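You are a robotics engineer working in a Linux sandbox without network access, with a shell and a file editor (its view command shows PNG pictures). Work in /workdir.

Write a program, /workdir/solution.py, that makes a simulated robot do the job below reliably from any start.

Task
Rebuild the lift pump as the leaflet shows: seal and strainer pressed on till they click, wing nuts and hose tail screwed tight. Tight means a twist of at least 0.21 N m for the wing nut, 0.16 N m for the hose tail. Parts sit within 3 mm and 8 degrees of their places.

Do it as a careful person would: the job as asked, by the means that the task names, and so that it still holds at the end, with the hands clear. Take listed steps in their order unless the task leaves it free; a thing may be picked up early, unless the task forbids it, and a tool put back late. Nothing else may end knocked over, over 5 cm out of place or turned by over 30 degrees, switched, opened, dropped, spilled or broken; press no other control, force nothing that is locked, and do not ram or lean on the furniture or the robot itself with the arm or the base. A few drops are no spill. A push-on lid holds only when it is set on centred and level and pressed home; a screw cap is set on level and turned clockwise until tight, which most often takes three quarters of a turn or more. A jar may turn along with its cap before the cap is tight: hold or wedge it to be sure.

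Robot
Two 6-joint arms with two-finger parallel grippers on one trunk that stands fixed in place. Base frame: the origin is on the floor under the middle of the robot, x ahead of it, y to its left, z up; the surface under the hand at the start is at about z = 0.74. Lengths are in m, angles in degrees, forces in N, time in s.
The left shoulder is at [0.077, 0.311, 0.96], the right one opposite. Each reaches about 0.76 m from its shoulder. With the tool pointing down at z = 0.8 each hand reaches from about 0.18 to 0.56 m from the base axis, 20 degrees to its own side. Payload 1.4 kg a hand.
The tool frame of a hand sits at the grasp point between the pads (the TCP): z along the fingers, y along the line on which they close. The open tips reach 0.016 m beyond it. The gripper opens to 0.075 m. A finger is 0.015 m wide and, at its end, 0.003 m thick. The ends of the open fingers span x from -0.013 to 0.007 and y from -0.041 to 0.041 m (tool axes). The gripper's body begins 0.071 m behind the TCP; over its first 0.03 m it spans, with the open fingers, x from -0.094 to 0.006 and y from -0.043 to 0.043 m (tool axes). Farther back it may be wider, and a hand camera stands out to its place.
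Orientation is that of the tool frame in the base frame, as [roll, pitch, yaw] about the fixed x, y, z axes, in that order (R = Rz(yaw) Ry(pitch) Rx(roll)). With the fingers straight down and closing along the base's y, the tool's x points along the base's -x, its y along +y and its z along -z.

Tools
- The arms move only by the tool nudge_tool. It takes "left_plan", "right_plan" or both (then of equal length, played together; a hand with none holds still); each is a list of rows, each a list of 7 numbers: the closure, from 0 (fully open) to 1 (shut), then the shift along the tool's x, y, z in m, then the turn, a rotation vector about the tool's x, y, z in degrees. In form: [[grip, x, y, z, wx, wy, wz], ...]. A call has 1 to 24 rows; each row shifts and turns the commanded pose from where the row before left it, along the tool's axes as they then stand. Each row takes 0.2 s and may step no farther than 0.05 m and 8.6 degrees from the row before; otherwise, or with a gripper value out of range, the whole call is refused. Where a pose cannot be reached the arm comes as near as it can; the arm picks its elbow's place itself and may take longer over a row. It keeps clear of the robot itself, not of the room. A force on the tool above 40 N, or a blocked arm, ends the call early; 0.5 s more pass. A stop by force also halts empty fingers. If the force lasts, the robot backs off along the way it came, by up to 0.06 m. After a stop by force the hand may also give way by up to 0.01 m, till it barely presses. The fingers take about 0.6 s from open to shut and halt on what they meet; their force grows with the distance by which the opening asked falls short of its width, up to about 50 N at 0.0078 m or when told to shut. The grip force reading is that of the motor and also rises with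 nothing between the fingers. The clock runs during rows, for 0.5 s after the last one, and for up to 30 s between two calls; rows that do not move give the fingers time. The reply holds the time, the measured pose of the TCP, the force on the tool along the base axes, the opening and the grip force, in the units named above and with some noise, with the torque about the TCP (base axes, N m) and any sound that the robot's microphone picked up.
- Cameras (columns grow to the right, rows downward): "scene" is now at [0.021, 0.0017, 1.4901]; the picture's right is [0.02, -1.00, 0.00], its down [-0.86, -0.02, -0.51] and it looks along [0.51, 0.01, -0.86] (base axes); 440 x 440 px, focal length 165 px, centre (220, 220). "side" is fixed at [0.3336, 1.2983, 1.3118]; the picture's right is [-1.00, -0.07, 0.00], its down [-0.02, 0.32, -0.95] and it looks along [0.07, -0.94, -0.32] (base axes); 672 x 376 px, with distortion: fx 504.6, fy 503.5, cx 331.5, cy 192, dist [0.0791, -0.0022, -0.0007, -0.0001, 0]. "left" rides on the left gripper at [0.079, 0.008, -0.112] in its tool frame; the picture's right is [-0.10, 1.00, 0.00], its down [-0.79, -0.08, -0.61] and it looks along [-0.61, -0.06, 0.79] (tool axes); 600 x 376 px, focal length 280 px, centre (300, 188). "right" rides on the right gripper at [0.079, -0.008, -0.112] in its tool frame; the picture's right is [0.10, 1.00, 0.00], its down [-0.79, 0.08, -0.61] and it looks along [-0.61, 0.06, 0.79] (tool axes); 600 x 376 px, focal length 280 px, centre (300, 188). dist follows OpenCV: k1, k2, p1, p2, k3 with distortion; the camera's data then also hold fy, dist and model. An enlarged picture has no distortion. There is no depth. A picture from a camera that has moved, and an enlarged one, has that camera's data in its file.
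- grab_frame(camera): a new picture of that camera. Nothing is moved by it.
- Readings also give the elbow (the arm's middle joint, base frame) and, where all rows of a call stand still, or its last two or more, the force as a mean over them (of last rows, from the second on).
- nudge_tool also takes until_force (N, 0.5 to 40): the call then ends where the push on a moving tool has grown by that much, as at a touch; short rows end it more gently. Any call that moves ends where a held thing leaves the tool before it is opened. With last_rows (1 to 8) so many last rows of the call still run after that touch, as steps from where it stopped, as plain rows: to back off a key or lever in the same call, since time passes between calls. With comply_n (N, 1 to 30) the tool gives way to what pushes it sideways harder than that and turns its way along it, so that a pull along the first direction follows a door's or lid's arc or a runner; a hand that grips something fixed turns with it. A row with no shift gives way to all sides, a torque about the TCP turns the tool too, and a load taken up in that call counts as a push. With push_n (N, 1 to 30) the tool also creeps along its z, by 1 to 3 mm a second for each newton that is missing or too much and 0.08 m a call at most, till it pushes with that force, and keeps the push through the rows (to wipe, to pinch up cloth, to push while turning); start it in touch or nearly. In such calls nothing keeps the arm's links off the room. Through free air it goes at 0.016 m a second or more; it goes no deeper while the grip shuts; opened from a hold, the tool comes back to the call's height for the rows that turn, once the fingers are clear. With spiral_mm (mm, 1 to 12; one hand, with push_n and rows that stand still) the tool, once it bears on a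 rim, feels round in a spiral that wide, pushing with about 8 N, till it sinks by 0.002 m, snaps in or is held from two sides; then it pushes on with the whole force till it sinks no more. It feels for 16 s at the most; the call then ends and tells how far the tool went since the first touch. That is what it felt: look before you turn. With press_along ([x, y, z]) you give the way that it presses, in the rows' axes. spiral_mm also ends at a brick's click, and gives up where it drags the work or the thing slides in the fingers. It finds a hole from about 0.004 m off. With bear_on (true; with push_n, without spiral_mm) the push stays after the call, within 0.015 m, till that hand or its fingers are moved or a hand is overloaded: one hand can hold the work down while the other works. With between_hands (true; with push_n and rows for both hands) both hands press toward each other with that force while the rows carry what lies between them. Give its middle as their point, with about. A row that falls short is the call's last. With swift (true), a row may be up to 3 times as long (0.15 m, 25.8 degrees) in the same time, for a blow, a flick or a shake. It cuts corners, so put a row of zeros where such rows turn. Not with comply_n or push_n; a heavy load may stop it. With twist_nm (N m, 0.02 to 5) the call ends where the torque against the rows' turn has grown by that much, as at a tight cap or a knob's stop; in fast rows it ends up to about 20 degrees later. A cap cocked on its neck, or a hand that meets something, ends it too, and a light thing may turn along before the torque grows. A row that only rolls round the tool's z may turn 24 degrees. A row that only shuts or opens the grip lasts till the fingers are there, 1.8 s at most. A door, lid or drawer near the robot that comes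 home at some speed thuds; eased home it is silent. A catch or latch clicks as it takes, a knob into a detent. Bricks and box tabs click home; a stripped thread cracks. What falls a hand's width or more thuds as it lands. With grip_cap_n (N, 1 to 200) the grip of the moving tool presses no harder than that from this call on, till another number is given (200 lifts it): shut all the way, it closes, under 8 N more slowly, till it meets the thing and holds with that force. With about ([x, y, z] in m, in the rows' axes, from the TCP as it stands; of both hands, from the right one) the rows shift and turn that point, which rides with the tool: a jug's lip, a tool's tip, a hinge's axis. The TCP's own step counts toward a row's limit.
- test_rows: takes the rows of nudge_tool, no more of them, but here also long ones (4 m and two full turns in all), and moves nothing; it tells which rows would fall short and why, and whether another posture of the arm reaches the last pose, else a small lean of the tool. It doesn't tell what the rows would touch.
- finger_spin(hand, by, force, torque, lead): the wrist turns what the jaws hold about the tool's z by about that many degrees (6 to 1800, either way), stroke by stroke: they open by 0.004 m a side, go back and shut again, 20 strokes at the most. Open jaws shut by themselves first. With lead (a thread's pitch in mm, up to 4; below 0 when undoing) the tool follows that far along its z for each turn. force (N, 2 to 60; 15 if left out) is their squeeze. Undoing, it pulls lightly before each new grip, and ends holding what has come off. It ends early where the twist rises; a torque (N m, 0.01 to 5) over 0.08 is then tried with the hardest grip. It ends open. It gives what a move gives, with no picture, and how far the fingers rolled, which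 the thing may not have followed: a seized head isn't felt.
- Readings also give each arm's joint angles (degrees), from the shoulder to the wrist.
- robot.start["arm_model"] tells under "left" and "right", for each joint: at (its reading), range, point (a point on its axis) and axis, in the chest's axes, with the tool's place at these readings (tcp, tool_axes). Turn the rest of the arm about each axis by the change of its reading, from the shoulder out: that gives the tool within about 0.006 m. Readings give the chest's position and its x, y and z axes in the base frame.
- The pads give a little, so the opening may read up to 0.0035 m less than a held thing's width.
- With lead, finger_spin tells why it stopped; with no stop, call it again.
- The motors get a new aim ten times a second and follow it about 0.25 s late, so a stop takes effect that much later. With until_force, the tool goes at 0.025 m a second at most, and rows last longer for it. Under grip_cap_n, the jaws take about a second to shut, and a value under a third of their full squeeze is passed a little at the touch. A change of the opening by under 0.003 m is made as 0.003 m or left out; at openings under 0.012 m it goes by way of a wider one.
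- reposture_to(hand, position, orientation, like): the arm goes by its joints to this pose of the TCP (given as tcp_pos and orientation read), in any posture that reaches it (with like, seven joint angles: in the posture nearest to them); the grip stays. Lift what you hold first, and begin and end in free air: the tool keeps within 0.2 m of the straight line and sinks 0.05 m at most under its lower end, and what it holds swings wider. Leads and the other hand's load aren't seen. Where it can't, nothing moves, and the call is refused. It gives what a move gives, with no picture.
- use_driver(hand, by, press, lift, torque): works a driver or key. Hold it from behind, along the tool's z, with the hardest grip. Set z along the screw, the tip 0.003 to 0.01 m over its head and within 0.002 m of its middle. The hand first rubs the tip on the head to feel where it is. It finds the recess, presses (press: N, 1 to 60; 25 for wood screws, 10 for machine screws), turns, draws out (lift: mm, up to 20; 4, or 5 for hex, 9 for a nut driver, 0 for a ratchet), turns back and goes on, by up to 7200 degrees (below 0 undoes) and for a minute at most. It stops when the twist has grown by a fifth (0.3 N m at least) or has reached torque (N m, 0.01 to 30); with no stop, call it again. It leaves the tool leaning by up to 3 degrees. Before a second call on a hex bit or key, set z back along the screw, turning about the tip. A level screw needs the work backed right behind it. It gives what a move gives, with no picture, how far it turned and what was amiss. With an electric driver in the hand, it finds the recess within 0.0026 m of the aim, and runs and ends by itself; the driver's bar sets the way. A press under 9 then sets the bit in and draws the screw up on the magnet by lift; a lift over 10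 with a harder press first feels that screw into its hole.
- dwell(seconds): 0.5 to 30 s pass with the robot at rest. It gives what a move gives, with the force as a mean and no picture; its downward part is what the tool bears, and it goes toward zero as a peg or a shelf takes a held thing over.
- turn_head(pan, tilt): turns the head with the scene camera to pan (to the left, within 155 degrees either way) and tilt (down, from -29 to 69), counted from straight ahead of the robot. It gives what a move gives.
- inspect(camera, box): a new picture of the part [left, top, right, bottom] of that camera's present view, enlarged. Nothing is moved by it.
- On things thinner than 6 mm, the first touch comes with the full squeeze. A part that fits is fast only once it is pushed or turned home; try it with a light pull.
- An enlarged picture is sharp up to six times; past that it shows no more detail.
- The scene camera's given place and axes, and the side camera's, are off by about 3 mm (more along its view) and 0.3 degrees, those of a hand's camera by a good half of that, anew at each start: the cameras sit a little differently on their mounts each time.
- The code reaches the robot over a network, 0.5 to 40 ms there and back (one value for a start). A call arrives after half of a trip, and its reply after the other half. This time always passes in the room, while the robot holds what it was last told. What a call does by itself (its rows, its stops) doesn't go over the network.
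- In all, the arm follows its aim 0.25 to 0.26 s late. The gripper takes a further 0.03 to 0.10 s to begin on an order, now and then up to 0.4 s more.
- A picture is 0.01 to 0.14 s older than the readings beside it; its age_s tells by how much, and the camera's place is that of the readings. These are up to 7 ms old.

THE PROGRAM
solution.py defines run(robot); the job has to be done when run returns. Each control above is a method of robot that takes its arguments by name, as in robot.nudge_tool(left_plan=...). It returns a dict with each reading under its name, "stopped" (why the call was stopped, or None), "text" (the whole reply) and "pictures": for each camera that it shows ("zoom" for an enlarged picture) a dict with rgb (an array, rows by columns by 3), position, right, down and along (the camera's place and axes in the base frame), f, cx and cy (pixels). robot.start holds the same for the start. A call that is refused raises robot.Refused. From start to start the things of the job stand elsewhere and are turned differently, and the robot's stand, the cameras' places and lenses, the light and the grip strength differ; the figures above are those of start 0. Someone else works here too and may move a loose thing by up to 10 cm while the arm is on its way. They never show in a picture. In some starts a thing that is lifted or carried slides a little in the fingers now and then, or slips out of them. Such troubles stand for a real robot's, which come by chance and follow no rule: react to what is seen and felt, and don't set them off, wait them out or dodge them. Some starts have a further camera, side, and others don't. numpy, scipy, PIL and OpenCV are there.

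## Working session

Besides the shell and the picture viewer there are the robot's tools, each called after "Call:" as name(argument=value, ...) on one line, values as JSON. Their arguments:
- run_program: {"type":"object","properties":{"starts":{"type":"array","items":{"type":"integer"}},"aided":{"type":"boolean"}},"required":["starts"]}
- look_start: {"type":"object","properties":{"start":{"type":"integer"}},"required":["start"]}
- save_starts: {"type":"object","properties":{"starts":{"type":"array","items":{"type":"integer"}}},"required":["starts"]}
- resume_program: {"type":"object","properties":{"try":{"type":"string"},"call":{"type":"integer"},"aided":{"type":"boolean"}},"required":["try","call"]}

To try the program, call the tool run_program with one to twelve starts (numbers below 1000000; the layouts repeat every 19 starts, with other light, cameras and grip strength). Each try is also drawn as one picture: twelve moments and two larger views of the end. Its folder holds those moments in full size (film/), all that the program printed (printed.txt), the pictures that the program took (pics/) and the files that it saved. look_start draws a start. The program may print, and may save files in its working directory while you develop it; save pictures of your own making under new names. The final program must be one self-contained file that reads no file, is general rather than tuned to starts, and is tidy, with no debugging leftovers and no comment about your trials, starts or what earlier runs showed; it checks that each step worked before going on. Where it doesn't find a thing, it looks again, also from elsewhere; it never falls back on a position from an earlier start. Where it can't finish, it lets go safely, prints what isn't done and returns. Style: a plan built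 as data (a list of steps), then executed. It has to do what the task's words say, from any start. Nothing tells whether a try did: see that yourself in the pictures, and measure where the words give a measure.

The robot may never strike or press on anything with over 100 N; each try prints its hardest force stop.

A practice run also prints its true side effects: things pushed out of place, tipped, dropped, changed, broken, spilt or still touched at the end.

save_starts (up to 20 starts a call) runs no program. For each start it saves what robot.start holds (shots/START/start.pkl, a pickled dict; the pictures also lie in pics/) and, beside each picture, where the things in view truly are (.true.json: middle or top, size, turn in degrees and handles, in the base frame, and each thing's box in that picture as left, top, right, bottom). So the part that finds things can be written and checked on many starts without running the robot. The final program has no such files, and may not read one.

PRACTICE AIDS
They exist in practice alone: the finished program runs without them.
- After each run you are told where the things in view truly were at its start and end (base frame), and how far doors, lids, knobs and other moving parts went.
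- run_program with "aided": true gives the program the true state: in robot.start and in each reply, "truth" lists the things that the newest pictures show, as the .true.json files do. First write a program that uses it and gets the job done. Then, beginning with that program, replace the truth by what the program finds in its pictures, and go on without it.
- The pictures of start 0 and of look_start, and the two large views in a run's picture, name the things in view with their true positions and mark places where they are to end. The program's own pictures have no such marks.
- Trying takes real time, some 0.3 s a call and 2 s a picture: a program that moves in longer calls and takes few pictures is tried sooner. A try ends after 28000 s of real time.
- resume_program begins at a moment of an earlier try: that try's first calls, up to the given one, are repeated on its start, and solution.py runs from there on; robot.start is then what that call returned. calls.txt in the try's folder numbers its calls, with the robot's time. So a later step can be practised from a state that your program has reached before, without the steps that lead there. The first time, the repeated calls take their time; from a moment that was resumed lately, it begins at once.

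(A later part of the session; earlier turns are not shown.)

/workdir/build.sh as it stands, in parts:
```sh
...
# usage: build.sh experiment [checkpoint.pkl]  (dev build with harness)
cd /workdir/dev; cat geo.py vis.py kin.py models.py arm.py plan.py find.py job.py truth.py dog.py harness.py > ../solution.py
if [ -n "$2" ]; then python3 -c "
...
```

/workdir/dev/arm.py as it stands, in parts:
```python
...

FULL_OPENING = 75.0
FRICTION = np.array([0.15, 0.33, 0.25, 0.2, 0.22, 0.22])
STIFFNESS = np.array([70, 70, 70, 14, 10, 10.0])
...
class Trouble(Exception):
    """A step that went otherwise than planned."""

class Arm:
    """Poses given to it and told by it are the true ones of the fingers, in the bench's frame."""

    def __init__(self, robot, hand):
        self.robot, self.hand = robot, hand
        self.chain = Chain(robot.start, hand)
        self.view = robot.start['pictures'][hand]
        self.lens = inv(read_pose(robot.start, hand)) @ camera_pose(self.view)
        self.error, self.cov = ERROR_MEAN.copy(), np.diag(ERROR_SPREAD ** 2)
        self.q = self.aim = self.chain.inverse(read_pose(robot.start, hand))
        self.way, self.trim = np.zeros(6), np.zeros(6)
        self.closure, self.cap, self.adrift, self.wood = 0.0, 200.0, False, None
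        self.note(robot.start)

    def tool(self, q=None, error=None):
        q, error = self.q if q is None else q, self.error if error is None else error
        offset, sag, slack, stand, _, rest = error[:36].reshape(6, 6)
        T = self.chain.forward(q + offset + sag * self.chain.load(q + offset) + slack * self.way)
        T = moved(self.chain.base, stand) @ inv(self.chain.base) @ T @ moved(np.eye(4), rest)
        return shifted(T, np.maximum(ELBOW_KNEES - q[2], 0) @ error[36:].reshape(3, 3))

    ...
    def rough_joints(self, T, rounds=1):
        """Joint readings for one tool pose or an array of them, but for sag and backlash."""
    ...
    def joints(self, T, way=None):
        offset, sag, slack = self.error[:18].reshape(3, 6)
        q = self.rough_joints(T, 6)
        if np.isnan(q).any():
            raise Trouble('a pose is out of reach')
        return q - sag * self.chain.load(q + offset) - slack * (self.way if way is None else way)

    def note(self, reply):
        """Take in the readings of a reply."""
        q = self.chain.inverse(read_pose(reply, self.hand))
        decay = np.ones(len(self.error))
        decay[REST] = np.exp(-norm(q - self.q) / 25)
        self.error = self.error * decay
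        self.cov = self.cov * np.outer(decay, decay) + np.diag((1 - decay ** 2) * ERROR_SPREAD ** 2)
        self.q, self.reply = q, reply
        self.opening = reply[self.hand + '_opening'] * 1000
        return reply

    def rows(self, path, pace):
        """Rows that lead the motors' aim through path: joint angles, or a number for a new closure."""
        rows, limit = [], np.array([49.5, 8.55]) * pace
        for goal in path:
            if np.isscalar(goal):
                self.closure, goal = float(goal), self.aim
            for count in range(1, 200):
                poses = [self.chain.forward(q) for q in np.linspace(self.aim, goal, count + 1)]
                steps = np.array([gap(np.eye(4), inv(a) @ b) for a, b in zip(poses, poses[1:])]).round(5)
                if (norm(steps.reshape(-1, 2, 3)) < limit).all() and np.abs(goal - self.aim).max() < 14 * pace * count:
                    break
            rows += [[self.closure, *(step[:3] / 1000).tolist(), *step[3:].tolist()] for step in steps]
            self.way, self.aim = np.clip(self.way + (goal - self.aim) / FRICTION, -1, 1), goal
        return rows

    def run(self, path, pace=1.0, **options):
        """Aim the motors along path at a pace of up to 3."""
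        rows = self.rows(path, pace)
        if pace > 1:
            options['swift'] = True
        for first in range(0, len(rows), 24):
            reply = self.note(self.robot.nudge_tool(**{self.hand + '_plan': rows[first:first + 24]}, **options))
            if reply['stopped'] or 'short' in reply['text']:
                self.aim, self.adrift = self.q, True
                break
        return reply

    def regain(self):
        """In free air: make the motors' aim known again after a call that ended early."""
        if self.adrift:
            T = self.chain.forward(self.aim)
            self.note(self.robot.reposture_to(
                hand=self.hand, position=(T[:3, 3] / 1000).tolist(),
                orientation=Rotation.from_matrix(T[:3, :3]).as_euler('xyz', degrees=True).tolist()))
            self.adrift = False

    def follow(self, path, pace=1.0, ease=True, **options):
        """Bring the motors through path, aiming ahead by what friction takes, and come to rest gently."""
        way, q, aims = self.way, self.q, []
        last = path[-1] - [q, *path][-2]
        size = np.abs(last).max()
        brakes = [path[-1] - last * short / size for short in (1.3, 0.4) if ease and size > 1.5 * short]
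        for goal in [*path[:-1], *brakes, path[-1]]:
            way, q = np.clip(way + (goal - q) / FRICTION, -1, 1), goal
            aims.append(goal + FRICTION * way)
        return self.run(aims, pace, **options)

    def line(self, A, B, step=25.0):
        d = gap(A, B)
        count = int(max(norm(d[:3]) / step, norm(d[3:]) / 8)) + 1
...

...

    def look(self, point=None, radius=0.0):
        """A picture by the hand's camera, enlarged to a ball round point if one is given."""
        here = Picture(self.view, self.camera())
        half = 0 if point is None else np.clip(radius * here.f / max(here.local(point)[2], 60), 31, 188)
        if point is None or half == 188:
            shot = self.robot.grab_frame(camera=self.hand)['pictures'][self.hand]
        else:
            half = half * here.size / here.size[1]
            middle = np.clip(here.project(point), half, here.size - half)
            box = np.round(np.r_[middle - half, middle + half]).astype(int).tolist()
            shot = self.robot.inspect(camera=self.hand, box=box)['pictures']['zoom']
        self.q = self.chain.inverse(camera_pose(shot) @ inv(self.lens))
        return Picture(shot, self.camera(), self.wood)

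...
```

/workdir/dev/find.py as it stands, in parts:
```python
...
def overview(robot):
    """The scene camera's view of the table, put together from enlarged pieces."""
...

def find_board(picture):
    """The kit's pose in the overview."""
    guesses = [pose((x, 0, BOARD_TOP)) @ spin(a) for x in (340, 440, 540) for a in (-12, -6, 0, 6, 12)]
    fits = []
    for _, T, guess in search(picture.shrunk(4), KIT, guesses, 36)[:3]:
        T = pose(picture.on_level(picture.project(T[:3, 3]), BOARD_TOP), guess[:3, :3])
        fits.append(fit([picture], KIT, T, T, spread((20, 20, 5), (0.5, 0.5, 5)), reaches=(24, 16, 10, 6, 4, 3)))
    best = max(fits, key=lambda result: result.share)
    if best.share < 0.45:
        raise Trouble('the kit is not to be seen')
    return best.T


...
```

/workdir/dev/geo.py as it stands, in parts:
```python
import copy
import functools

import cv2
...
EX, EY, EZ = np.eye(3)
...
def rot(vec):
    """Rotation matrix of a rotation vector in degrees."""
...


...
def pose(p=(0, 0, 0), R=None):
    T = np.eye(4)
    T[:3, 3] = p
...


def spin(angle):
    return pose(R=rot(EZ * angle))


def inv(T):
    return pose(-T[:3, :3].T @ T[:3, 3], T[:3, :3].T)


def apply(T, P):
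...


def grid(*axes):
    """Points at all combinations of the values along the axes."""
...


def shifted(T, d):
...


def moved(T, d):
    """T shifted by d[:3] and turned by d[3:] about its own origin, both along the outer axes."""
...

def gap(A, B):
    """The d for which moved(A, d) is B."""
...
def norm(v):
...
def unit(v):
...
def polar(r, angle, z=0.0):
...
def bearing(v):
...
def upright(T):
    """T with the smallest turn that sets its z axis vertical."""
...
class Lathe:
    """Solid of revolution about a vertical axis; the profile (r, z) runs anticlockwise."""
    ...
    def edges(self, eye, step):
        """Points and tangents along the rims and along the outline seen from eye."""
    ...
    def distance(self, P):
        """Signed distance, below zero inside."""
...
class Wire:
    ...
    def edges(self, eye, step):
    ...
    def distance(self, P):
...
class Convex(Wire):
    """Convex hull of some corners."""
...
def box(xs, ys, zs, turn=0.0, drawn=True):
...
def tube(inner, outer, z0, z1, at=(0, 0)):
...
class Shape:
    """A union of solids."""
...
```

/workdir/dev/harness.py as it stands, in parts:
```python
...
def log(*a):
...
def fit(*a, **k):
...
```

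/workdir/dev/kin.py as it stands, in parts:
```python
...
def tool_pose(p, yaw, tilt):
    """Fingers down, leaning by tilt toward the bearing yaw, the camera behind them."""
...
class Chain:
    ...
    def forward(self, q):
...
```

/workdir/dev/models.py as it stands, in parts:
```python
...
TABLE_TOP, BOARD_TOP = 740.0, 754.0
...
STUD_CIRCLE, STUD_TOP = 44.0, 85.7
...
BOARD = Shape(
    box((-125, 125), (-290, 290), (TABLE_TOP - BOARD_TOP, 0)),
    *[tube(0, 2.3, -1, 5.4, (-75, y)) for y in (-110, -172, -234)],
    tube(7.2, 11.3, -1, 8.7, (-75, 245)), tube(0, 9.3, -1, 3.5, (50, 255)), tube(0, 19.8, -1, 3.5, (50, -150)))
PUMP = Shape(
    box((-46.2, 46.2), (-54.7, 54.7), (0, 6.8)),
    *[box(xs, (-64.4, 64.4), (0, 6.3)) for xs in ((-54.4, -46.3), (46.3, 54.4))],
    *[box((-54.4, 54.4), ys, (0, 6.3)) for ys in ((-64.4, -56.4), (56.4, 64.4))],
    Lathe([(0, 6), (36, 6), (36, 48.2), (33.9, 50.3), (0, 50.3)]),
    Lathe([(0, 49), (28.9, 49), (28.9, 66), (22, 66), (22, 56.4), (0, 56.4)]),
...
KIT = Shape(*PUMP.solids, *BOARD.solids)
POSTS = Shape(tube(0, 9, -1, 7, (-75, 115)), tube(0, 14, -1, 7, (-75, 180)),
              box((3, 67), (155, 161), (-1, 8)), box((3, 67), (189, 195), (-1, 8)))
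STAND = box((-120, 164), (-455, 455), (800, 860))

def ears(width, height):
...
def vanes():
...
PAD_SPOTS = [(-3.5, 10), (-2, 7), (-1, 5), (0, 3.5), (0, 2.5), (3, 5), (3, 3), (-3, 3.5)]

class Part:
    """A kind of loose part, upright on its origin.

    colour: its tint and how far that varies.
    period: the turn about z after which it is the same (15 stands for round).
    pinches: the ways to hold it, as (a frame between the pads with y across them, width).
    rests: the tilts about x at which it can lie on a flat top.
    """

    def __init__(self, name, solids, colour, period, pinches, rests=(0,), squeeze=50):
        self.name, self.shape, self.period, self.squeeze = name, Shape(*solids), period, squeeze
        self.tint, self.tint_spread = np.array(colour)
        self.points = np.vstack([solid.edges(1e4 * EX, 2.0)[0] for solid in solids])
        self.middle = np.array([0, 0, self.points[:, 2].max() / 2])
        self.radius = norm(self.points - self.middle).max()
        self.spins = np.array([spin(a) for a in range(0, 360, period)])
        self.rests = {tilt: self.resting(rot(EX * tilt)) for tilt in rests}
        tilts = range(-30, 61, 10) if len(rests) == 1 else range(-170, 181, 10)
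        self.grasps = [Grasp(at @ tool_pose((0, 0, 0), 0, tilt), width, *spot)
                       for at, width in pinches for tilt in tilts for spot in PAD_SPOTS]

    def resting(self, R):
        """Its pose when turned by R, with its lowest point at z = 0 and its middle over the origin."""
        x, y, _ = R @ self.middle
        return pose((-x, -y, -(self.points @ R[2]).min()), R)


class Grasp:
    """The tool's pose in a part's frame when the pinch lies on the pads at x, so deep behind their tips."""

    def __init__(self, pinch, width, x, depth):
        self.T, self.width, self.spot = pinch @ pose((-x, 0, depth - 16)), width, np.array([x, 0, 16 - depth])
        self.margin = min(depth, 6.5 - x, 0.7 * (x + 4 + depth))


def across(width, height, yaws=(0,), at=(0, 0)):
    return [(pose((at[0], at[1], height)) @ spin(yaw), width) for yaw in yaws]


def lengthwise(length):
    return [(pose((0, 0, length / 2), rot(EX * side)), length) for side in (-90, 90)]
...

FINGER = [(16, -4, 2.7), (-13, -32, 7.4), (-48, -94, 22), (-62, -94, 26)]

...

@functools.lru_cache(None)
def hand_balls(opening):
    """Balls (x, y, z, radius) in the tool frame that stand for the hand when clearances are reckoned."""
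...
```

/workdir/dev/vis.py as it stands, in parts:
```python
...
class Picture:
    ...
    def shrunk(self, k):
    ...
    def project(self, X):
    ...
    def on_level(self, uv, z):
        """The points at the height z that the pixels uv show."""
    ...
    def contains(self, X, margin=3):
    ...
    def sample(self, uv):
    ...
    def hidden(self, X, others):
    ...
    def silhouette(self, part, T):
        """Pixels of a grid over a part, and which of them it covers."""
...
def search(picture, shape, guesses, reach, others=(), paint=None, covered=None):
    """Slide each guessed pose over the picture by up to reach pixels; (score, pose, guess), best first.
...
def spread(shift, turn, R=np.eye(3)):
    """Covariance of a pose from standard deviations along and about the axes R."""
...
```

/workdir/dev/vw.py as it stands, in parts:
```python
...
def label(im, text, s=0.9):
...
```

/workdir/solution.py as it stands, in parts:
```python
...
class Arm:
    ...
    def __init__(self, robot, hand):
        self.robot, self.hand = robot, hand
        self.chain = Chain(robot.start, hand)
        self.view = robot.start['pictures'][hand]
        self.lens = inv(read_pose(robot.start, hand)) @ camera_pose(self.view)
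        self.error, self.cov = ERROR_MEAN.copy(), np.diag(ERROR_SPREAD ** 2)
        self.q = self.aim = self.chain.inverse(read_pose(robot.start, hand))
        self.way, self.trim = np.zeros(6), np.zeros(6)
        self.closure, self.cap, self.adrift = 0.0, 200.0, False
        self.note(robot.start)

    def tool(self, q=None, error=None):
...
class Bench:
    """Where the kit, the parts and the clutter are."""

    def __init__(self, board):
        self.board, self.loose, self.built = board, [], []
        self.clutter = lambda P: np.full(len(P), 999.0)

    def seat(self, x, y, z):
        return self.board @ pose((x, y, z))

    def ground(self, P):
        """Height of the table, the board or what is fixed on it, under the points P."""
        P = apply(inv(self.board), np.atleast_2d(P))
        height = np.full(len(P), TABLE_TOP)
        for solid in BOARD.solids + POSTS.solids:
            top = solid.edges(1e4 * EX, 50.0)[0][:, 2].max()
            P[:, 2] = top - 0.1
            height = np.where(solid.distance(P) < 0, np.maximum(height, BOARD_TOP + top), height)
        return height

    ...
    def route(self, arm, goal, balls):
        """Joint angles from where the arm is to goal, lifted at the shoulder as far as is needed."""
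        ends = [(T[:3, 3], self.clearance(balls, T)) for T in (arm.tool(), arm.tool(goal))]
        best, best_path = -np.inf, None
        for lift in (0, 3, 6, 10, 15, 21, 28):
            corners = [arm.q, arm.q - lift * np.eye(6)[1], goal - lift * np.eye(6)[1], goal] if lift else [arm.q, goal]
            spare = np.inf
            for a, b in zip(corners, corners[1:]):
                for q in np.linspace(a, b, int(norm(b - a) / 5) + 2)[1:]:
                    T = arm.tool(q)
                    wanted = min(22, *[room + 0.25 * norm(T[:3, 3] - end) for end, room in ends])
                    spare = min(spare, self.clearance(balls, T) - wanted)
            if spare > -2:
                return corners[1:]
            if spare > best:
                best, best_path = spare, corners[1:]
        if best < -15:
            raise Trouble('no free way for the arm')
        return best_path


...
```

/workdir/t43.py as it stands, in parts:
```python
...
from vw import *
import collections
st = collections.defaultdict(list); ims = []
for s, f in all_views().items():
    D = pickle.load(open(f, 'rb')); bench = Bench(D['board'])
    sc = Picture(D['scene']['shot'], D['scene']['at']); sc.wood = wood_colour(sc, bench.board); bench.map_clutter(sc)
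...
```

```bash
cd /workdir/dev; python3 - <<'EOF'
import re
s = open('models.py').read()
a, b = s.index("class Part:"), s.index("FINGER = [")
new = '''class Part:
    """A kind of loose part, upright on its origin.

    colour: its tint, how far that varies, and the range of its lightness.
    period: the turn about z after which it is the same (15 stands for round).
    pinches: the ways to hold it, as (a frame between the pads with y across them, width).
    rests: the tilts about x at which it can lie, each with the lean from which it falls back to it.
    """

    def __init__(self, name, solids, colour, period, pinches, rests):
        self.name, self.shape, self.period, self.rests = name, Shape(*solids), period, rests
        self.tint, self.tint_spread, self.shades = np.array(colour)
        self.points = np.vstack([solid.edges(1e4 * EX, 2.0)[0] for solid in solids])
        self.middle = np.array([0, 0, self.points[:, 2].max() / 2])
        self.radius = norm(self.points - self.middle).max()
        self.spins = np.array([spin(a) for a in range(0, 360, period)])
        tilts = range(-30, 61, 10) if len(rests) == 1 else range(-170, 181, 10)
        self.grasps = [Grasp(self, at @ tool_pose((0, 0, 0), 0, tilt), width, *spot)
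                       for at, width in pinches for tilt in tilts for spot in PAD_SPOTS]

    def standing(self, R):
        """Its pose when turned by R, with its lowest point at z = 0 and its middle over the origin."""
        x, y, _ = R @ self.middle
        return pose((-x, -y, -(self.points @ R[2]).min()), R)

    def upset(self, up):
        """What it costs to let it go with these directions of its own upward: least if it ends safely upright."""
        costs = []
        for tilt, safe in self.rests.items():
            lean = np.degrees(np.arccos(np.clip(up @ (self.spins[:, :3, :3] @ rot(EX * tilt)[2]).T, -1, 1))).min(-1)
            costs.append(tilt / 5 + 4 * (lean / safe) ** 2)
        return np.min(costs, 0)


class Grasp:
    """The tool's pose in a part's frame when the pinch lies on the pads at x, so deep behind their tips."""

    def __init__(self, part, pinch, width, x, depth):
        self.part, self.width = part, width
        self.T, self.spot = pinch @ pose((-x, 0, depth - 16)), np.array([x, 0, 16 - depth])
        self.margin = min(depth, 6.5 - x, 0.7 * (x + 4 + depth))

    @functools.cached_property
    def fits(self):
        balls = hand_balls(self.width + 2)
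        return (self.part.shape.distance(apply(self.T, balls[:, :3])) - balls[:, 3]).min() > 0.5


def across(width, height, yaws=(0,), at=(0, 0)):
    return [(pose((at[0], at[1], height)) @ spin(yaw), width) for yaw in yaws]


WING = [(5.2, 2.7), (12.6, 6.4), (14.4, 12.6), (13.4, 18.9), (8.7, 19), (4.8, 8)]
BARBS = [(7, 13), (7, 18.5), (8, 18.5), (7, 24.2), (8, 24.2), (7, 29.8), (8, 29.8), (7, 35.5)]
BLACK, GREY = ((-0.14, 0.3), (0.055, 0.06), (-4, -0.7)), ((-0.14, 0.3), (0.055, 0.06), (-1.3, 4))
RED, GREEN = ((0.63, 0.06), (0.12, 0.08), (-4, 4)), ((-0.76, -0.22), (0.14, 0.1), (-4, 4))
YELLOW, BRASS = ((0.02, -0.75), (0.07, 0.25), (-4, 4)), ((0.15, -0.7), (0.1, 0.22), (-4, 4))

SEAL = Part('seal', [Lathe([(4.25, 0), (10, 0), (10, 2.65), (10, 4.74), (10, 7.5), (5, 7.5), (4.25, 6.75)])],
            BLACK, 15, across(20, 5.5), {0: 40, 90: 8})
IMPELLER = Part('impeller', [tube(4.22, 20, 0, 2.25), tube(4.22, 8, 1, 15), box((-4, 4), (-4.9, -2.87), (1, 14.999)), *vanes()],
                GREY, 360, across(16, 13.5, range(0, 360, 15)), {0: 30})
GASKET = Part('gasket', [tube(22, 29, 0, 3.5), *ears(10, 3.5)],
              RED, 120, across(16, 3, (-110, -90, -70, 70, 90, 110), (0, -STUD_CIRCLE)), {0: 15})
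COVER = Part('cover', [Lathe([(9.9, 0), (29, 0), (29, 6.5), (26.8, 6.5), (26.8, 9.6), (13.9, 9.6), (13.9, 23.5), (9.9, 23.5)]),
                       *ears(12, 6.5)],
             GREY, 120, across(27.8, 18, range(0, 120, 15)), {0: 15})
NUT = Part('wing nut', [tube(3.3, 7, 0, 8.5), *[Convex([(s * x, y, z) for x, z in WING for y in (-2.2, 2.2)]) for s in (-1, 1)]],
           GREY, 180, across(14, 6) + across(28.8, 12.6, [90]), {0: 14, 90: 15, 115: 10})
STRAINER = Part('strainer', [Lathe([(0, 12.5), (14.4, 12.5), (14.4, 1), (15.2, 0), (17, 0), (17, 19.5), (14.5, 22), (0, 22)])],
                YELLOW, 15, across(34, 11), {0: 30, 90: 12, 180: 30})
POPPET = Part('poppet', [Lathe([(0, 0), (6, 0), (7, 1), (7, 14.7), (4, 17.8), (4, 37), (3, 38), (0, 38)])],
              GREEN, 15, across(8, 31), {0: 6, 90: 25})
TAIL = Part('hose tail', [Lathe([(4.7, 10), (10.5, 10), (10.5, 0), (14.7, 0), (14.7, 8), (14.7, 13), *BARBS, (4.7, 35.5)],
                                rings=(0, 2, 3, 4, 5, 13, 14))],
            BRASS, 15, across(29.4, 8) + across(16, 27), {0: 25, 107: 20})
PARTS = (COVER, GASKET, IMPELLER, STRAINER, TAIL, POPPET, SEAL, NUT)

'''
s = s[:a] + new + s[b:]
s = s.replace('''@functools.lru_cache(None)
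def hand_balls''', '''HAND_CORNERS = np.array([(5, 0, 16), (-3, 0, 16), (-32, 0, -13), (-94, 0, -48), (98, 0, -114), (92, 0, -108)])


@functools.lru_cache(None)
def hand_balls''')
open('models.py', 'w').write(s)

s = open('geo.py').read()
s = s.replace('''def spin(angle):
    return pose(R=rot(EZ * angle))
''', '''def spin(angle):
    return pose(R=rot(EZ * angle))


def turned(T, centre, vec):
    """T turned by the rotation vector vec about the point centre."""
    return pose(centre, rot(vec)) @ pose(-centre) @ T
''')
s = s.replace("import copy\nimport functools\n", "import collections\nimport copy\nimport functools\n")
open('geo.py', 'w').write(s)

s = open('arm.py').read()
s = s.replace('''class Arm:
''', '''class Stopped(Trouble):
    """A move that ended early."""


class Arm:
''')
s = s.replace('''        self.closure, self.cap, self.adrift, self.wood = 0.0, 200.0, False, None
''', '''        self.closure, self.cap, self.adrift = 0.0, 200.0, False
        self.wood, self.held, self.heard = None, None, ''
''')
s = s.replace('''        self.q, self.reply = q, reply
        self.opening = reply[self.hand + '_opening'] * 1000
        return reply
''', '''        self.q, self.opening = q, reply[self.hand + '_opening'] * 1000
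        self.twist = reply[self.hand + '_wrist_torque'][2]
        self.heard += str(reply.get('heard') or '')
        return reply
''')
a, b = s.index("    def rows("), s.index("    def regain(")
s = s[:a] + '''    def rows(self, path, pace):
        """Rows that lead the motors' aim through path: joint angles, or a number for a new opening."""
        rows, limit = [], np.array([49.5, 8.55]) * pace
        for goal in path:
            if np.isscalar(goal):
                self.closure, goal = float(np.clip(1 - goal / FULL_OPENING, 0, 1)), self.aim
            for count in range(1, 200):
                poses = [self.chain.forward(q) for q in np.linspace(self.aim, goal, count + 1)]
                steps = np.array([gap(np.eye(4), inv(a) @ b) for a, b in zip(poses, poses[1:])]).round(5)
                if (norm(steps.reshape(-1, 2, 3)) < limit).all() and np.abs(goal - self.aim).max() < 14 * pace * count:
                    break
            rows += [[self.closure, *(step[:3] / 1000).tolist(), *step[3:].tolist()] for step in steps]
            self.way, self.aim = np.clip(self.way + (goal - self.aim) / FRICTION, -1, 1), goal
        return rows

    def run(self, path, pace=1.0, squeeze=None, **options):
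        """Aim the motors along path at a pace of up to 3; squeeze sets the grip's limit in N."""
        rows = self.rows(path, pace)
        if pace > 1:
            options['swift'] = True
        if squeeze not in (None, self.cap):
            options['grip_cap_n'] = self.cap = squeeze
        for first in range(0, len(rows), 24):
            reply = self.note(self.robot.nudge_tool(**{self.hand + '_plan': rows[first:first + 24]}, **options))
            if reply['stopped'] or 'short' in reply['text']:
                self.aim, self.adrift = self.q, True
                raise Stopped(reply['stopped'] or 'the arm fell short')

''' + s[b:]
a, b = s.index("    def follow("), s.index("    def look(")
s = s[:a] + '''    def ahead(self, path):
        """The aims that bring the joints through path, ahead of it by what friction takes."""
        way, q, aims = self.way, self.q, []
        for goal in path:
            if not np.isscalar(goal):
                way, q = np.clip(way + (goal - q) / FRICTION, -1, 1), goal
                goal = goal + FRICTION * way
            aims.append(goal)
        return aims

    def follow(self, path, pace=1.0):
        """Bring the joints through path and come to rest gently."""
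        last = path[-1] - [self.q, *path][-2]
        size = np.abs(last).max()
        brakes = [path[-1] - last * short / size for short in (1.3, 0.4) if size > 1.5 * short]
        self.run(self.ahead([*path[:-1], *brakes, path[-1]]), pace)

    def glide(self, T, step=25.0):
        """Go to T in a straight line."""
        start = self.tool()
        d = gap(start, T)
        count = int(max(norm(d[:3]) / step, norm(d[3:]) / 8)) + 1
        self.follow([self.joints(moved(start, d * i / count)) for i in range(1, count + 1)])

    def settle(self, T, within=0.7, tries=3):
        """Come down on T, each joint from one side, again and again till the tool is within so many mm."""
        drop = self.joints(T) - self.joints(shifted(T, 8 * EZ))
        way = np.where(np.abs(drop) > 0.1, np.sign(drop), 1)
        run_up = way * np.maximum(np.abs(drop), (0.6, 0.9, 0.9, 0.9, 0.9, 0.9))
        for _ in range(tries):
            goal = self.joints(T, way)
            aim = goal + (FRICTION + self.trim) * way
            self.run([aim - run_up * share - 2 * FRICTION * way * (share == 1) for share in (1, 1, 0.6, 0.3, 0)])
            self.trim = np.clip(self.trim + 0.4 * (goal - self.q) * way, -0.3, 0.4)
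            if norm(gap(self.tool(), T)[:3] * (1, 1, 0.5)) < within:
                break

    def lead(self, force):
        """How far the aim must lead the joints for the tool to exert a force."""
        here = self.chain.forward(self.q)
        J = np.array([gap(here, self.chain.forward(self.q + d))[:3] / 0.01 for d in 0.01 * np.eye(6)])
        return np.degrees(J @ np.degrees(force) / 1000 / STIFFNESS)

    def lower(self, depth):
        """Move the motors' aim straight down, gently."""
        T = self.tool()
        lag, count = self.aim - self.joints(T), int(abs(depth) / 3) + 2
        self.run([lag + self.joints(shifted(T, -depth * EZ * i / count)) for i in range(1, count + 1)])

    def grip(self, opening, squeeze=HARD):
        self.run([opening], squeeze=squeeze)

''' + s[b:]
s = s.replace("FULL_OPENING = 75.0\n", "FULL_OPENING, HARD = 75.0, 200.0\n").replace("0.0, 200.0, False", "0.0, HARD, False")
open('arm.py', 'w').write(s)
EOF
cat > plan.py <<'EOF'


# ---------------------------------------------------------------- the bench, and ways to move things on it

HOVER = 45.0
DETOUR = 12.0


class Thing:
    """A part at a pose: on the bench, or (with its grasp) in the frame of the tool that holds it."""

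    def __init__(self, part, T, grasp=None):
        self.part, self.T, self.grasp = part, T, grasp

    @property
    def middle(self):
        return apply(self.T, self.part.middle)


class Bench:
    """Where the kit, the parts and the clutter are."""

    CELL = 5
    MAP = grid(range(130, 801, CELL), range(-480, 481, CELL), [TABLE_TOP])[:, :, 0]
    FIXED = [(solid, solid.edges(1e4 * EX, 50.0)[0][:, 2].max()) for solid in BOARD.solids + POSTS.solids + PUMP.solids[:5]]

    def __init__(self, board):
        self.board, self.loose, self.built, self.mishaps = board, [], [], []
        self.table_tint = np.zeros(2)
        self.table, self.open_ground = np.ones(self.MAP.shape[:2]), np.full(self.MAP.shape[:2], 999.0)

    def map_table(self, picture):
        """Find the table's front edge, and the clutter: whatever large thing hides the table, the kit apart."""
        P = self.MAP.reshape(-1, 3)
        tint = picture.tint(picture.sample(picture.project(self.MAP)))
        kit = picture.hidden(P - EZ, [(KIT, self.board)]).reshape(tint.shape[:2])
        beside = ndimage.distance_transform_edt(~kit) * self.CELL
        self.table_tint = np.median(tint[(beside > 15) & (beside < 50)], 0)
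        clear = (beside < 12) | (norm(tint - self.table_tint) < 0.13)
        table = np.maximum.accumulate(ndimage.binary_opening(clear, iterations=2), axis=0)
        covered = ndimage.binary_closing(np.pad(table & ~clear, 3, 'edge'))[3:-3, 3:-3]
        core = ndimage.distance_transform_edt(covered) * self.CELL > 42
        if core.any():
            clutter = ndimage.binary_dilation(core, iterations=17, mask=covered)
            self.open_ground = (ndimage.distance_transform_edt(~clutter) - ndimage.distance_transform_edt(clutter)) * self.CELL
        unseen = picture.hidden(P, [(STAND, np.eye(4))]).reshape(table.shape).any(1).sum() + 4
        table[:unseen] = table[unseen]
        self.table = ndimage.median_filter(table.astype(float), (1, 21))

    def look_up(self, chart, P, **options):
        return ndimage.map_coordinates(chart, (P - self.MAP[0, 0])[:, :2].T / self.CELL, order=1, **options)

    def on_table(self, P):
        return self.look_up(self.table, P) > 0.5

    def from_clutter(self, P):
        """How far the places under the points P are from the foot of the clutter."""
        return self.look_up(self.open_ground, P, mode='nearest')

    def move_board(self, board):
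        for thing in self.built:
            thing.T = board @ inv(self.board) @ thing.T
        self.board = board

    def ground(self, P):
        """Height of the table, the board or what is fixed on it, under the points P."""
        P = apply(inv(self.board), np.atleast_2d(P))
        height = np.full(len(P), TABLE_TOP)
        for solid, top in self.FIXED:
            P[:, 2] = top - 0.1
            height = np.where(solid.distance(P) < 0, np.maximum(height, BOARD_TOP + top), height)
        return height

    def gaps(self, P, r=0.0, things=()):
        """The gaps between balls of radius r at P and the table, the kit or the things."""
        gaps = P[:, 2] - TABLE_TOP
        low = P[:, 2] - r < BOARD_TOP + 35
        shapes = [(BOARD, self.board, low), (POSTS, self.board, low),
                  (PUMP, self.board, norm(P - apply(self.board, 40 * EZ)) - r < 115)]
        shapes += [(thing.part.shape, thing.T, norm(P - thing.middle) - r < thing.part.radius + 25) for thing in things]
        for shape, at, near in shapes:
            if near.any():
                gaps[near] = np.minimum(gaps[near], shape.distance(apply(inv(at), P[near])))
        return gaps - r

    def clearance(self, balls, T, but=None):
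        """The least gap between balls that ride on T and anything else; clutter is taken to rise like a steep heap."""
        P, r = apply(T, balls[:, :3]), balls[:, 3]
        clutter = 0.55 * (P[:, 2] - TABLE_TOP) + 0.84 * self.from_clutter(P) - 5
        things = [thing for thing in self.loose + self.built if thing is not but]
        return min(self.gaps(P, r, things).min(), (np.minimum(STAND.distance(P), clutter) - r).min())

    def route(self, arm, goal, balls):
        """Joint angles from where the arm is to goal, lifted at the shoulder as far as is needed."""
        ends = [(T[:3, 3], self.clearance(balls, T)) for T in (arm.tool(), arm.tool(goal))]
        best, best_path = -np.inf, None
        for lift in (0, 3, 6, 10, 15, 21, 28):
            corners = [arm.q, arm.q - lift * np.eye(6)[1], goal - lift * np.eye(6)[1], goal] if lift else [arm.q, goal]
            spare = np.inf
            for a, b in zip(corners, corners[1:]):
                for q in np.linspace(a, b, int(norm(b - a) / 5) + 2)[1:]:
                    T = arm.tool(q)
                    wanted = min(22, *[room + 0.25 * norm(T[:3, 3] - end) for end, room in ends])
                    spare = min(spare, self.clearance(balls, T) - wanted)
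            if spare > -2:
                return corners[1:]
            if spare > best:
                best, best_path = spare, corners[1:]
        if best < -15:
            raise Trouble('no free way for the arm')
        return best_path

    def effort(self, arm, T):
        """How awkward tool poses are for the arm, or like ones that went wrong; infinite where out of reach."""
        q = arm.rough_joints(T)
        leeway = np.minimum(arm.chain.leeway(q), arm.chain.leeway(arm.rough_joints(pose(HOVER * EZ) @ T)))
        tilt = tool_tilt(T)
        cost = (((tilt - 15) / 22) ** 2 + (T[..., 2, 1] / 0.15) ** 2 + (np.maximum(0, 20 - leeway) / 8) ** 2
                + (q[..., 5] / 70) ** 2 + ((q[..., 4] - 90) / 40) ** 2)
        for bad in self.mishaps:
            cost = cost + 4 * np.exp(-(norm(T[..., :3, 3] - bad[:3, 3]) / 60) ** 2 - (turn_between(T, bad) / 25) ** 2)
        return np.where((leeway > 4) & (np.abs(T[..., 2, 1]) < 0.6) & (tilt > -45) & (tilt < 80), cost, np.inf)

    def free_places(self, radius):
        """Flat spots where a thing of that radius can be set down."""
        P = grid(range(250, 521, 25), range(-225, 226, 25), [0]).reshape(-1, 3)
        rings = P[:, None] + [polar(r, a) for r in (0.5 * radius, radius + 8) for a in range(0, 360, 30)]
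        heights = self.ground(rings.reshape(-1, 3)).reshape(len(P), -1)
        P[:, 2] = heights[:, 0]
        free = (np.ptp(heights, axis=1) < 1) & self.on_table(P - (radius + 50) * EX) & (self.from_clutter(P) > radius + 60)
        for thing in [*self.loose, Thing(COVER, self.board)]:
            free &= norm((P - thing.middle)[:, :2]) > radius + thing.part.radius + 25
        return P[free]


def tool_tilt(T):
    return np.degrees(np.arctan2(-T[..., 2, 0], -T[..., 2, 2]))


def turn_between(T, other):
    return np.degrees(np.arccos(np.clip(((T[..., :3, :3] * other[:3, :3]).sum((-1, -2)) - 1) / 2, -1, 1)))


def cheapest(costs, count=400):
    """Indices of the finite costs, from the lowest up."""
    order = np.argsort(costs, axis=None)[:count]
    return [np.unravel_index(k, costs.shape) for k in order if np.isfinite(costs.flat[k])]


def approach_opening(grasp):
    return min(grasp.width + 16, FULL_OPENING)


def release_opening(grasp):
    return grasp.width + 7


SET_DOWN_TILTS = np.arange(-35, 66, 5)
Move = collections.namedtuple('Move', 'arm grasp start direct')


def set_down_costs(part, G):
    """For each of the tool poses G in the part's frame: what it costs to set the part down at each tool tilt."""
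    ups = np.array([tool_pose((0, 0, 0), 0, tilt)[2, :3] for tilt in SET_DOWN_TILTS])
    up = np.einsum('gij,tj->gti', G[:, :3, :3], ups)
    room = (up * G[:, None, :3, 3]).sum(-1) + (ups @ HAND_CORNERS.T).min(-1) - (up @ part.points[::3].T).min(-1)
    return np.where(room > -1, part.upset(up) + 0.5 * np.maximum(0, 3 - room) ** 2, np.inf)


def choose(bench, arms, thing, goal, tilts, near=None):
    """The easiest Move: take thing so that it fits on goal with a tool tilt within tilts, or to set it down better."""
    part = thing.part
    G = np.array([grasp.T for grasp in part.grasps])
    starts, ends = thing.T @ part.spins[:, None] @ G, goal @ part.spins[:, None] @ G
    take = np.array([bench.effort(arm, starts) for arm in arms]) + [(8 - grasp.margin) ** 2 / 9 for grasp in part.grasps]
    take[:, (starts[..., 2, :3] @ HAND_CORNERS.T).min(-1) + starts[..., 2, 3] < TABLE_TOP - 1] = np.inf
    if near is not None:
        take += turn_between(starts, near) / 20
    put = np.array([bench.effort(arm, ends) for arm in arms])
    put[:, (tool_tilt(ends) < tilts[0]) | (tool_tilt(ends) > tilts[1])] = np.inf
    detour = DETOUR + (set_down_costs(part, G) + ((SET_DOWN_TILTS - 15) / 22) ** 2).min(1)
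    cramped = {}

    def weigh(costs, key, T, openings):
        """Add what lack of room costs, once; whether there was nothing to add."""
        if key in cramped:
            return True
        room = min(bench.clearance(hand_balls(opening), T, thing) for opening in openings)
        cramped[key] = np.inf if room < -1 else 2 * max(0, 2.5 - room) ** 2
        costs[key[1:]] += cramped[key]
        return not cramped[key]

    for _ in range(3000):
        total = take + np.minimum(put.min(1), detour)[:, None]
        a, s, g = np.unravel_index(total.argmin(), total.shape)
        grasp, e = part.grasps[g], put[a, :, g].argmin()
        direct = put[a, e, g] < detour[g]
        if not np.isfinite(total[a, s, g]):
            break
        if not grasp.fits:
            take[:, :, g] = np.inf
        elif (weigh(take, ('take', a, s, g), starts[s, g], (approach_opening(grasp), grasp.width))
              and (not direct or weigh(put, ('put', a, e, g), ends[e, g], (release_opening(grasp), grasp.width)))):
            return Move(arms[a], grasp, starts[s, g], direct)
    raise Trouble('the %s cannot be got at' % part.name)


def set_down_pose(bench, arm):
    """A tool pose at which what the arm holds can be let go on a free spot, as upright as may be."""
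    held, places = arm.held, bench.free_places(arm.held.part.radius)
    ahead = bearing(np.array([380, 0, 0]) - arm.chain.base[:3, 3])
    turns = np.array([[tool_pose((0, 0, 0), ahead + yaw, tilt) for tilt in SET_DOWN_TILTS] for yaw in range(-90, 91, 30)])
    T = np.array([[held.part.standing((R @ held.T)[:3, :3]) @ inv(held.T) for R in row] for row in turns])
    T = np.array([pose(place) @ T for place in places]).reshape(-1, *turns.shape)
    remote = norm((places[:, :2] - (370, 0)) / (80, 150)) ** 2
    costs = bench.effort(arm, T) + set_down_costs(held.part, inv(held.T)[None])[0] + remote[:, None, None]
    for k in cheapest(costs, 1500):
        if bench.clearance(hand_balls(approach_opening(held.grasp)), T[k]) > -1 and bench.clearance(
                hand_balls(FULL_OPENING), shifted(T[k], 20 * EZ)) > 12:
            return T[k]
    raise Trouble('there is no place to set the %s down' % held.part.name)


def free_turn(bench, arm, seat, hold, opening):
    """The widest range of yaws, (low, high), through which the tool can go at seat @ spin(yaw) @ hold."""
    yaws = np.arange(-180, 180, 5) + bearing(seat[:3, 3] - arm.chain.base[:3, 3]) - bearing(np.cross((seat @ hold)[:3, 1], EZ))
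    T = seat @ np.array([spin(yaw) for yaw in yaws]) @ hold
    free = np.minimum(arm.chain.leeway(arm.rough_joints(T)), arm.chain.leeway(arm.rough_joints(pose(30 * EZ) @ T))) > 4
    for k in np.flatnonzero(free):
        free[k] = bench.clearance(hand_balls(opening), T[k]) > 0.5
    runs, count = ndimage.label(free)
    if not count:
        return 0.0, 0.0
    yaws = yaws[runs == 1 + np.bincount(runs)[1:].argmax()]
    return yaws[0], yaws[-1]
EOF
python3 - <<'EOF'
s = open('/workdir/dev/models.py').read()
s = s.replace("STAND = box((-120, 164), (-455, 455), (800, 860))", "STAND = Shape(box((-120, 164), (-455, 455), (800, 860)))")
open('/workdir/dev/models.py', 'w').write(s)
s = open('/workdir/dev/find.py').read()
a = s.index("def find_board")
s = s[:a] + '''def find_board(picture, others):
    """The kit's pose in the overview."""
    guesses = [pose((x, 0, BOARD_TOP)) @ spin(a) for x in (340, 440, 540) for a in (-12, -6, 0, 6, 12)]
    fits = []
    for _, T, guess in search(picture.shrunk(4), KIT, guesses, 36)[:3]:
        T = pose(picture.on_level(picture.project(T[:3, 3]), BOARD_TOP), guess[:3, :3])
        fits.append(fit([picture], KIT, T, T, spread((20, 20, 5), (0.5, 0.5, 5)), others, (24, 16, 10, 6, 4, 3)))
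    best = max(fits, key=lambda result: result.share, default=None)
    if best is None or best.share < 0.4:
        raise Trouble('the kit is not to be seen')
    return best.T


def wood_colour(picture, board, others=()):
    X = apply(board, grid(range(-115, 116, 10), range(-280, 281, 10), [0]).reshape(-1, 3))
    X = X[picture.contains(X) & ~picture.hidden(X, [(PUMP, board), *others])]
    return np.median(picture.sample(picture.project(X)[None])[0], 0)


def likeness(bench, picture, part, others):
    """How much each pixel has the part's colour and not the ground's; nothing where other things are known to be."""
    tint, shade = picture.tint(picture.smooth), np.log((picture.smooth[..., 1] + 4) / (picture.wood[1] + 4))
    ground = 3.3
    for end in (np.array([0.27, -0.22]), bench.table_tint):
        along = np.clip(tint @ end / (end @ end), 0, 1.1)
        ground = np.minimum(ground, norm(tint - along[..., None] * end) / 0.045)
    like = 0.5 + 0.5 * np.tanh((ground ** 2 - norm((tint - part.tint) / part.tint_spread) ** 2) / 4)
    like *= np.clip(0.5 + 4 * np.minimum(shade - part.shades[0], part.shades[1] - shade), 0, 1)
    v, u = np.nonzero(like > 0.05)
    X = picture.on_level(np.c_[u, v], TABLE_TOP)
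    known = np.zeros(like.shape, np.uint8)
    known[v, u] = ~bench.on_table(X - 10 * EX) | picture.hidden(X, others) | (bench.from_clutter(X) < 3)
    return np.where(cv2.dilate(known, np.ones((3, 3))), 0, like).astype(np.float32)


def may_lean(bench, part, T):
    ring = bench.ground([apply(T, part.middle) + polar(part.radius + 3, a) for a in range(0, 360, 20)])
    return np.ptp(ring) > 1


def touch_down(bench, part, T, eye):
    """T slid along the line of sight till the part just touches what it lies on."""
    slides = np.arange(-12, 12.1, 0.75)[:, None] * unit(apply(T, part.middle) - eye)
    P = apply(T, part.points[::2]) + slides[:, None]
    gaps = bench.gaps(P.reshape(-1, 3)).reshape(len(slides), -1).min(1)
    return shifted(T, slides[(np.abs(gaps) + 0.1 * norm(slides)).argmin()])


def ways_to_lie(bench, picture, part, pixel):
    """Poses that a part may have whose middle shows at the pixel."""
    def lying(R, level):
        T = shifted(part.standing(R), level * EZ)
        middle = apply(T, part.middle)
        return shifted(T, picture.on_level(pixel, middle[2]) - middle)

    rests = [rot(EZ * yaw) @ rot(EX * tilt) for tilt in part.rests for yaw in range(0, 360 if tilt % 180 else part.period, 15)]
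    middle = picture.on_level(pixel, TABLE_TOP + 15)
    ring = np.array([polar(part.radius + 3, a) for a in range(0, 360, 20)])
    heights = bench.ground(middle + np.vstack([ring, 0.4 * ring, 0 * EZ]))
    poses = [lying(R, level) for level in np.unique(heights) for R in rests]
    if np.ptp(heights) > 5:
        edge = np.cross(unit((heights[:len(ring)] > heights.min()) @ ring + 1e-6 * EX), EZ)
        poses += [lying(rot(edge * lean) @ R, heights.min()) for lean in range(15, int(1500 / part.radius), 15) for R in rests]
    return poses


def read_marks(picture, part, T):
    """Of the poses that show the same outline as T, the one that the impeller's flat or the strainer's slots bear out."""
    def brightness(at, P):
        return np.log(picture.sample(picture.project(apply(at, P))[None])[0].sum(1) + 12)

    if part is IMPELLER:
        flat = grid((-1, 0, 1), [-3.5], [15]).reshape(-1, 3)
        return max((T @ spin(a) for a in range(0, 360, 60)), key=lambda at: brightness(at, flat).sum())
    if part is STRAINER and abs(T[2, 2]) > 0.7:
        flip = turned(np.eye(4), part.middle, 180 * EX)
        T = T if T[2, 2] > 0 else T @ flip
        ring = np.abs(np.fft.rfft(brightness(T, [polar(10, a, 22) for a in range(0, 360, 5)])))
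        return T if ring[12] > 3 * np.median(ring[8:17]) + 0.3 else T @ flip
    return T


class Sighting:
    """A pose of a part, with how well its edges (share) and its colour (overlap) bear it out."""

    def __init__(self, T, share=0.0, overlap=0.0, score=-1.0):
        self.T, self.share, self.overlap, self.score = T, share, overlap, score
        self.merit = share + overlap


def identify(bench, picture, part, guesses, reach, others):
    """The best Sighting of a part within reach (mm) of the guessed poses."""
    best, middle = Sighting(guesses[0]), apply(guesses[0], part.middle)
    if not picture.contains(middle):
        return best
    picture, scale = picture.cut(middle, 1.3 * part.radius + reach), picture.scale(middle)
    small = picture.shrunk(int(np.clip(round(part.radius * scale / 16), 1, 6)))
    like = likeness(bench, small, part, others)
    paint, others = (1.35 * like - 0.35) / 300, [*others, (BOARD, bench.board)]
    reaches = [int(np.clip(r * scale, 3, 14)) for r in (2.5, 1.8, 1.2, 0.7, 0.5)]

    def covered(T):
        uv, inside = small.silhouette(part, T)
        return uv[inside]

    for _, T, guess in search(small, part.shape, guesses, reach * small.scale(middle), others, paint, covered)[:8]:
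        start = apply(guess, part.middle)
        T = shifted(guess, picture.on_level(picture.project(apply(T, part.middle)), start[2]) - start)
        lean = 1 if abs(T[2, 2]) > 0.99 else 4
        if may_lean(bench, part, T):
            T = fit([picture], part.shape, T, T, spread((10, 10, 4), (15, 15, 30)), others, reaches[:4]).T
            T, lean = touch_down(bench, part, T, picture.at[:3, 3]), 5
        result = fit([picture], part.shape, T, T, spread((10, 10, 0.8), (lean, lean, 30)), others, reaches)
        uv, inside = small.silhouette(part, result.T)
        values = ndimage.map_coordinates(like, uv[:, ::-1].T, order=1)
        inside &= ~small.hidden(small.on_level(uv, apply(result.T, part.middle)[2]), others)
        overlap = values[inside].sum() / (inside.sum() + values[~inside].sum() + 5)
        score = (1.35 * values[inside] - 0.35).sum() / 300 + 0.5 * result.share * result.count / (result.count + 20)
        if score > best.score:
            best = Sighting(result.T, result.share, overlap, score)
    return best


def blobs(bench, picture, part, others):
    """Pixels at which much of a part's colour is gathered, the strongest first."""
    scale = picture.scale(picture.on_level(picture.size / 2, BOARD_TOP))
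    small = picture.shrunk(max(1, int(scale * 2.5)))
    radius = part.radius * scale * small.f / picture.f
    mass = cv2.GaussianBlur(likeness(bench, small, part, others), (0, 0), 0.55 * radius, borderType=cv2.BORDER_CONSTANT)
    v, u = np.nonzero((mass == ndimage.maximum_filter(mass, int(1.5 * radius))) & (mass > 0.06))
    return (np.c_[u, v][np.argsort(-mass[v, u])] - small.c) * picture.f / small.f + picture.c


def spot(bench, picture, part, others, pixels):
    """Sightings of a kind of part, lying in any way, at the pixels; the surest first."""
    found = [identify(bench, picture, part, ways_to_lie(bench, picture, part, pixel), 0.5 * part.radius, others)
             for pixel in pixels]
    return sorted((sighting for sighting in found if sighting.merit > 0.4), key=lambda sighting: -sighting.merit)
'''
open('/workdir/dev/find.py', 'w').write(s)
EOF
```

```text
(no output)
```

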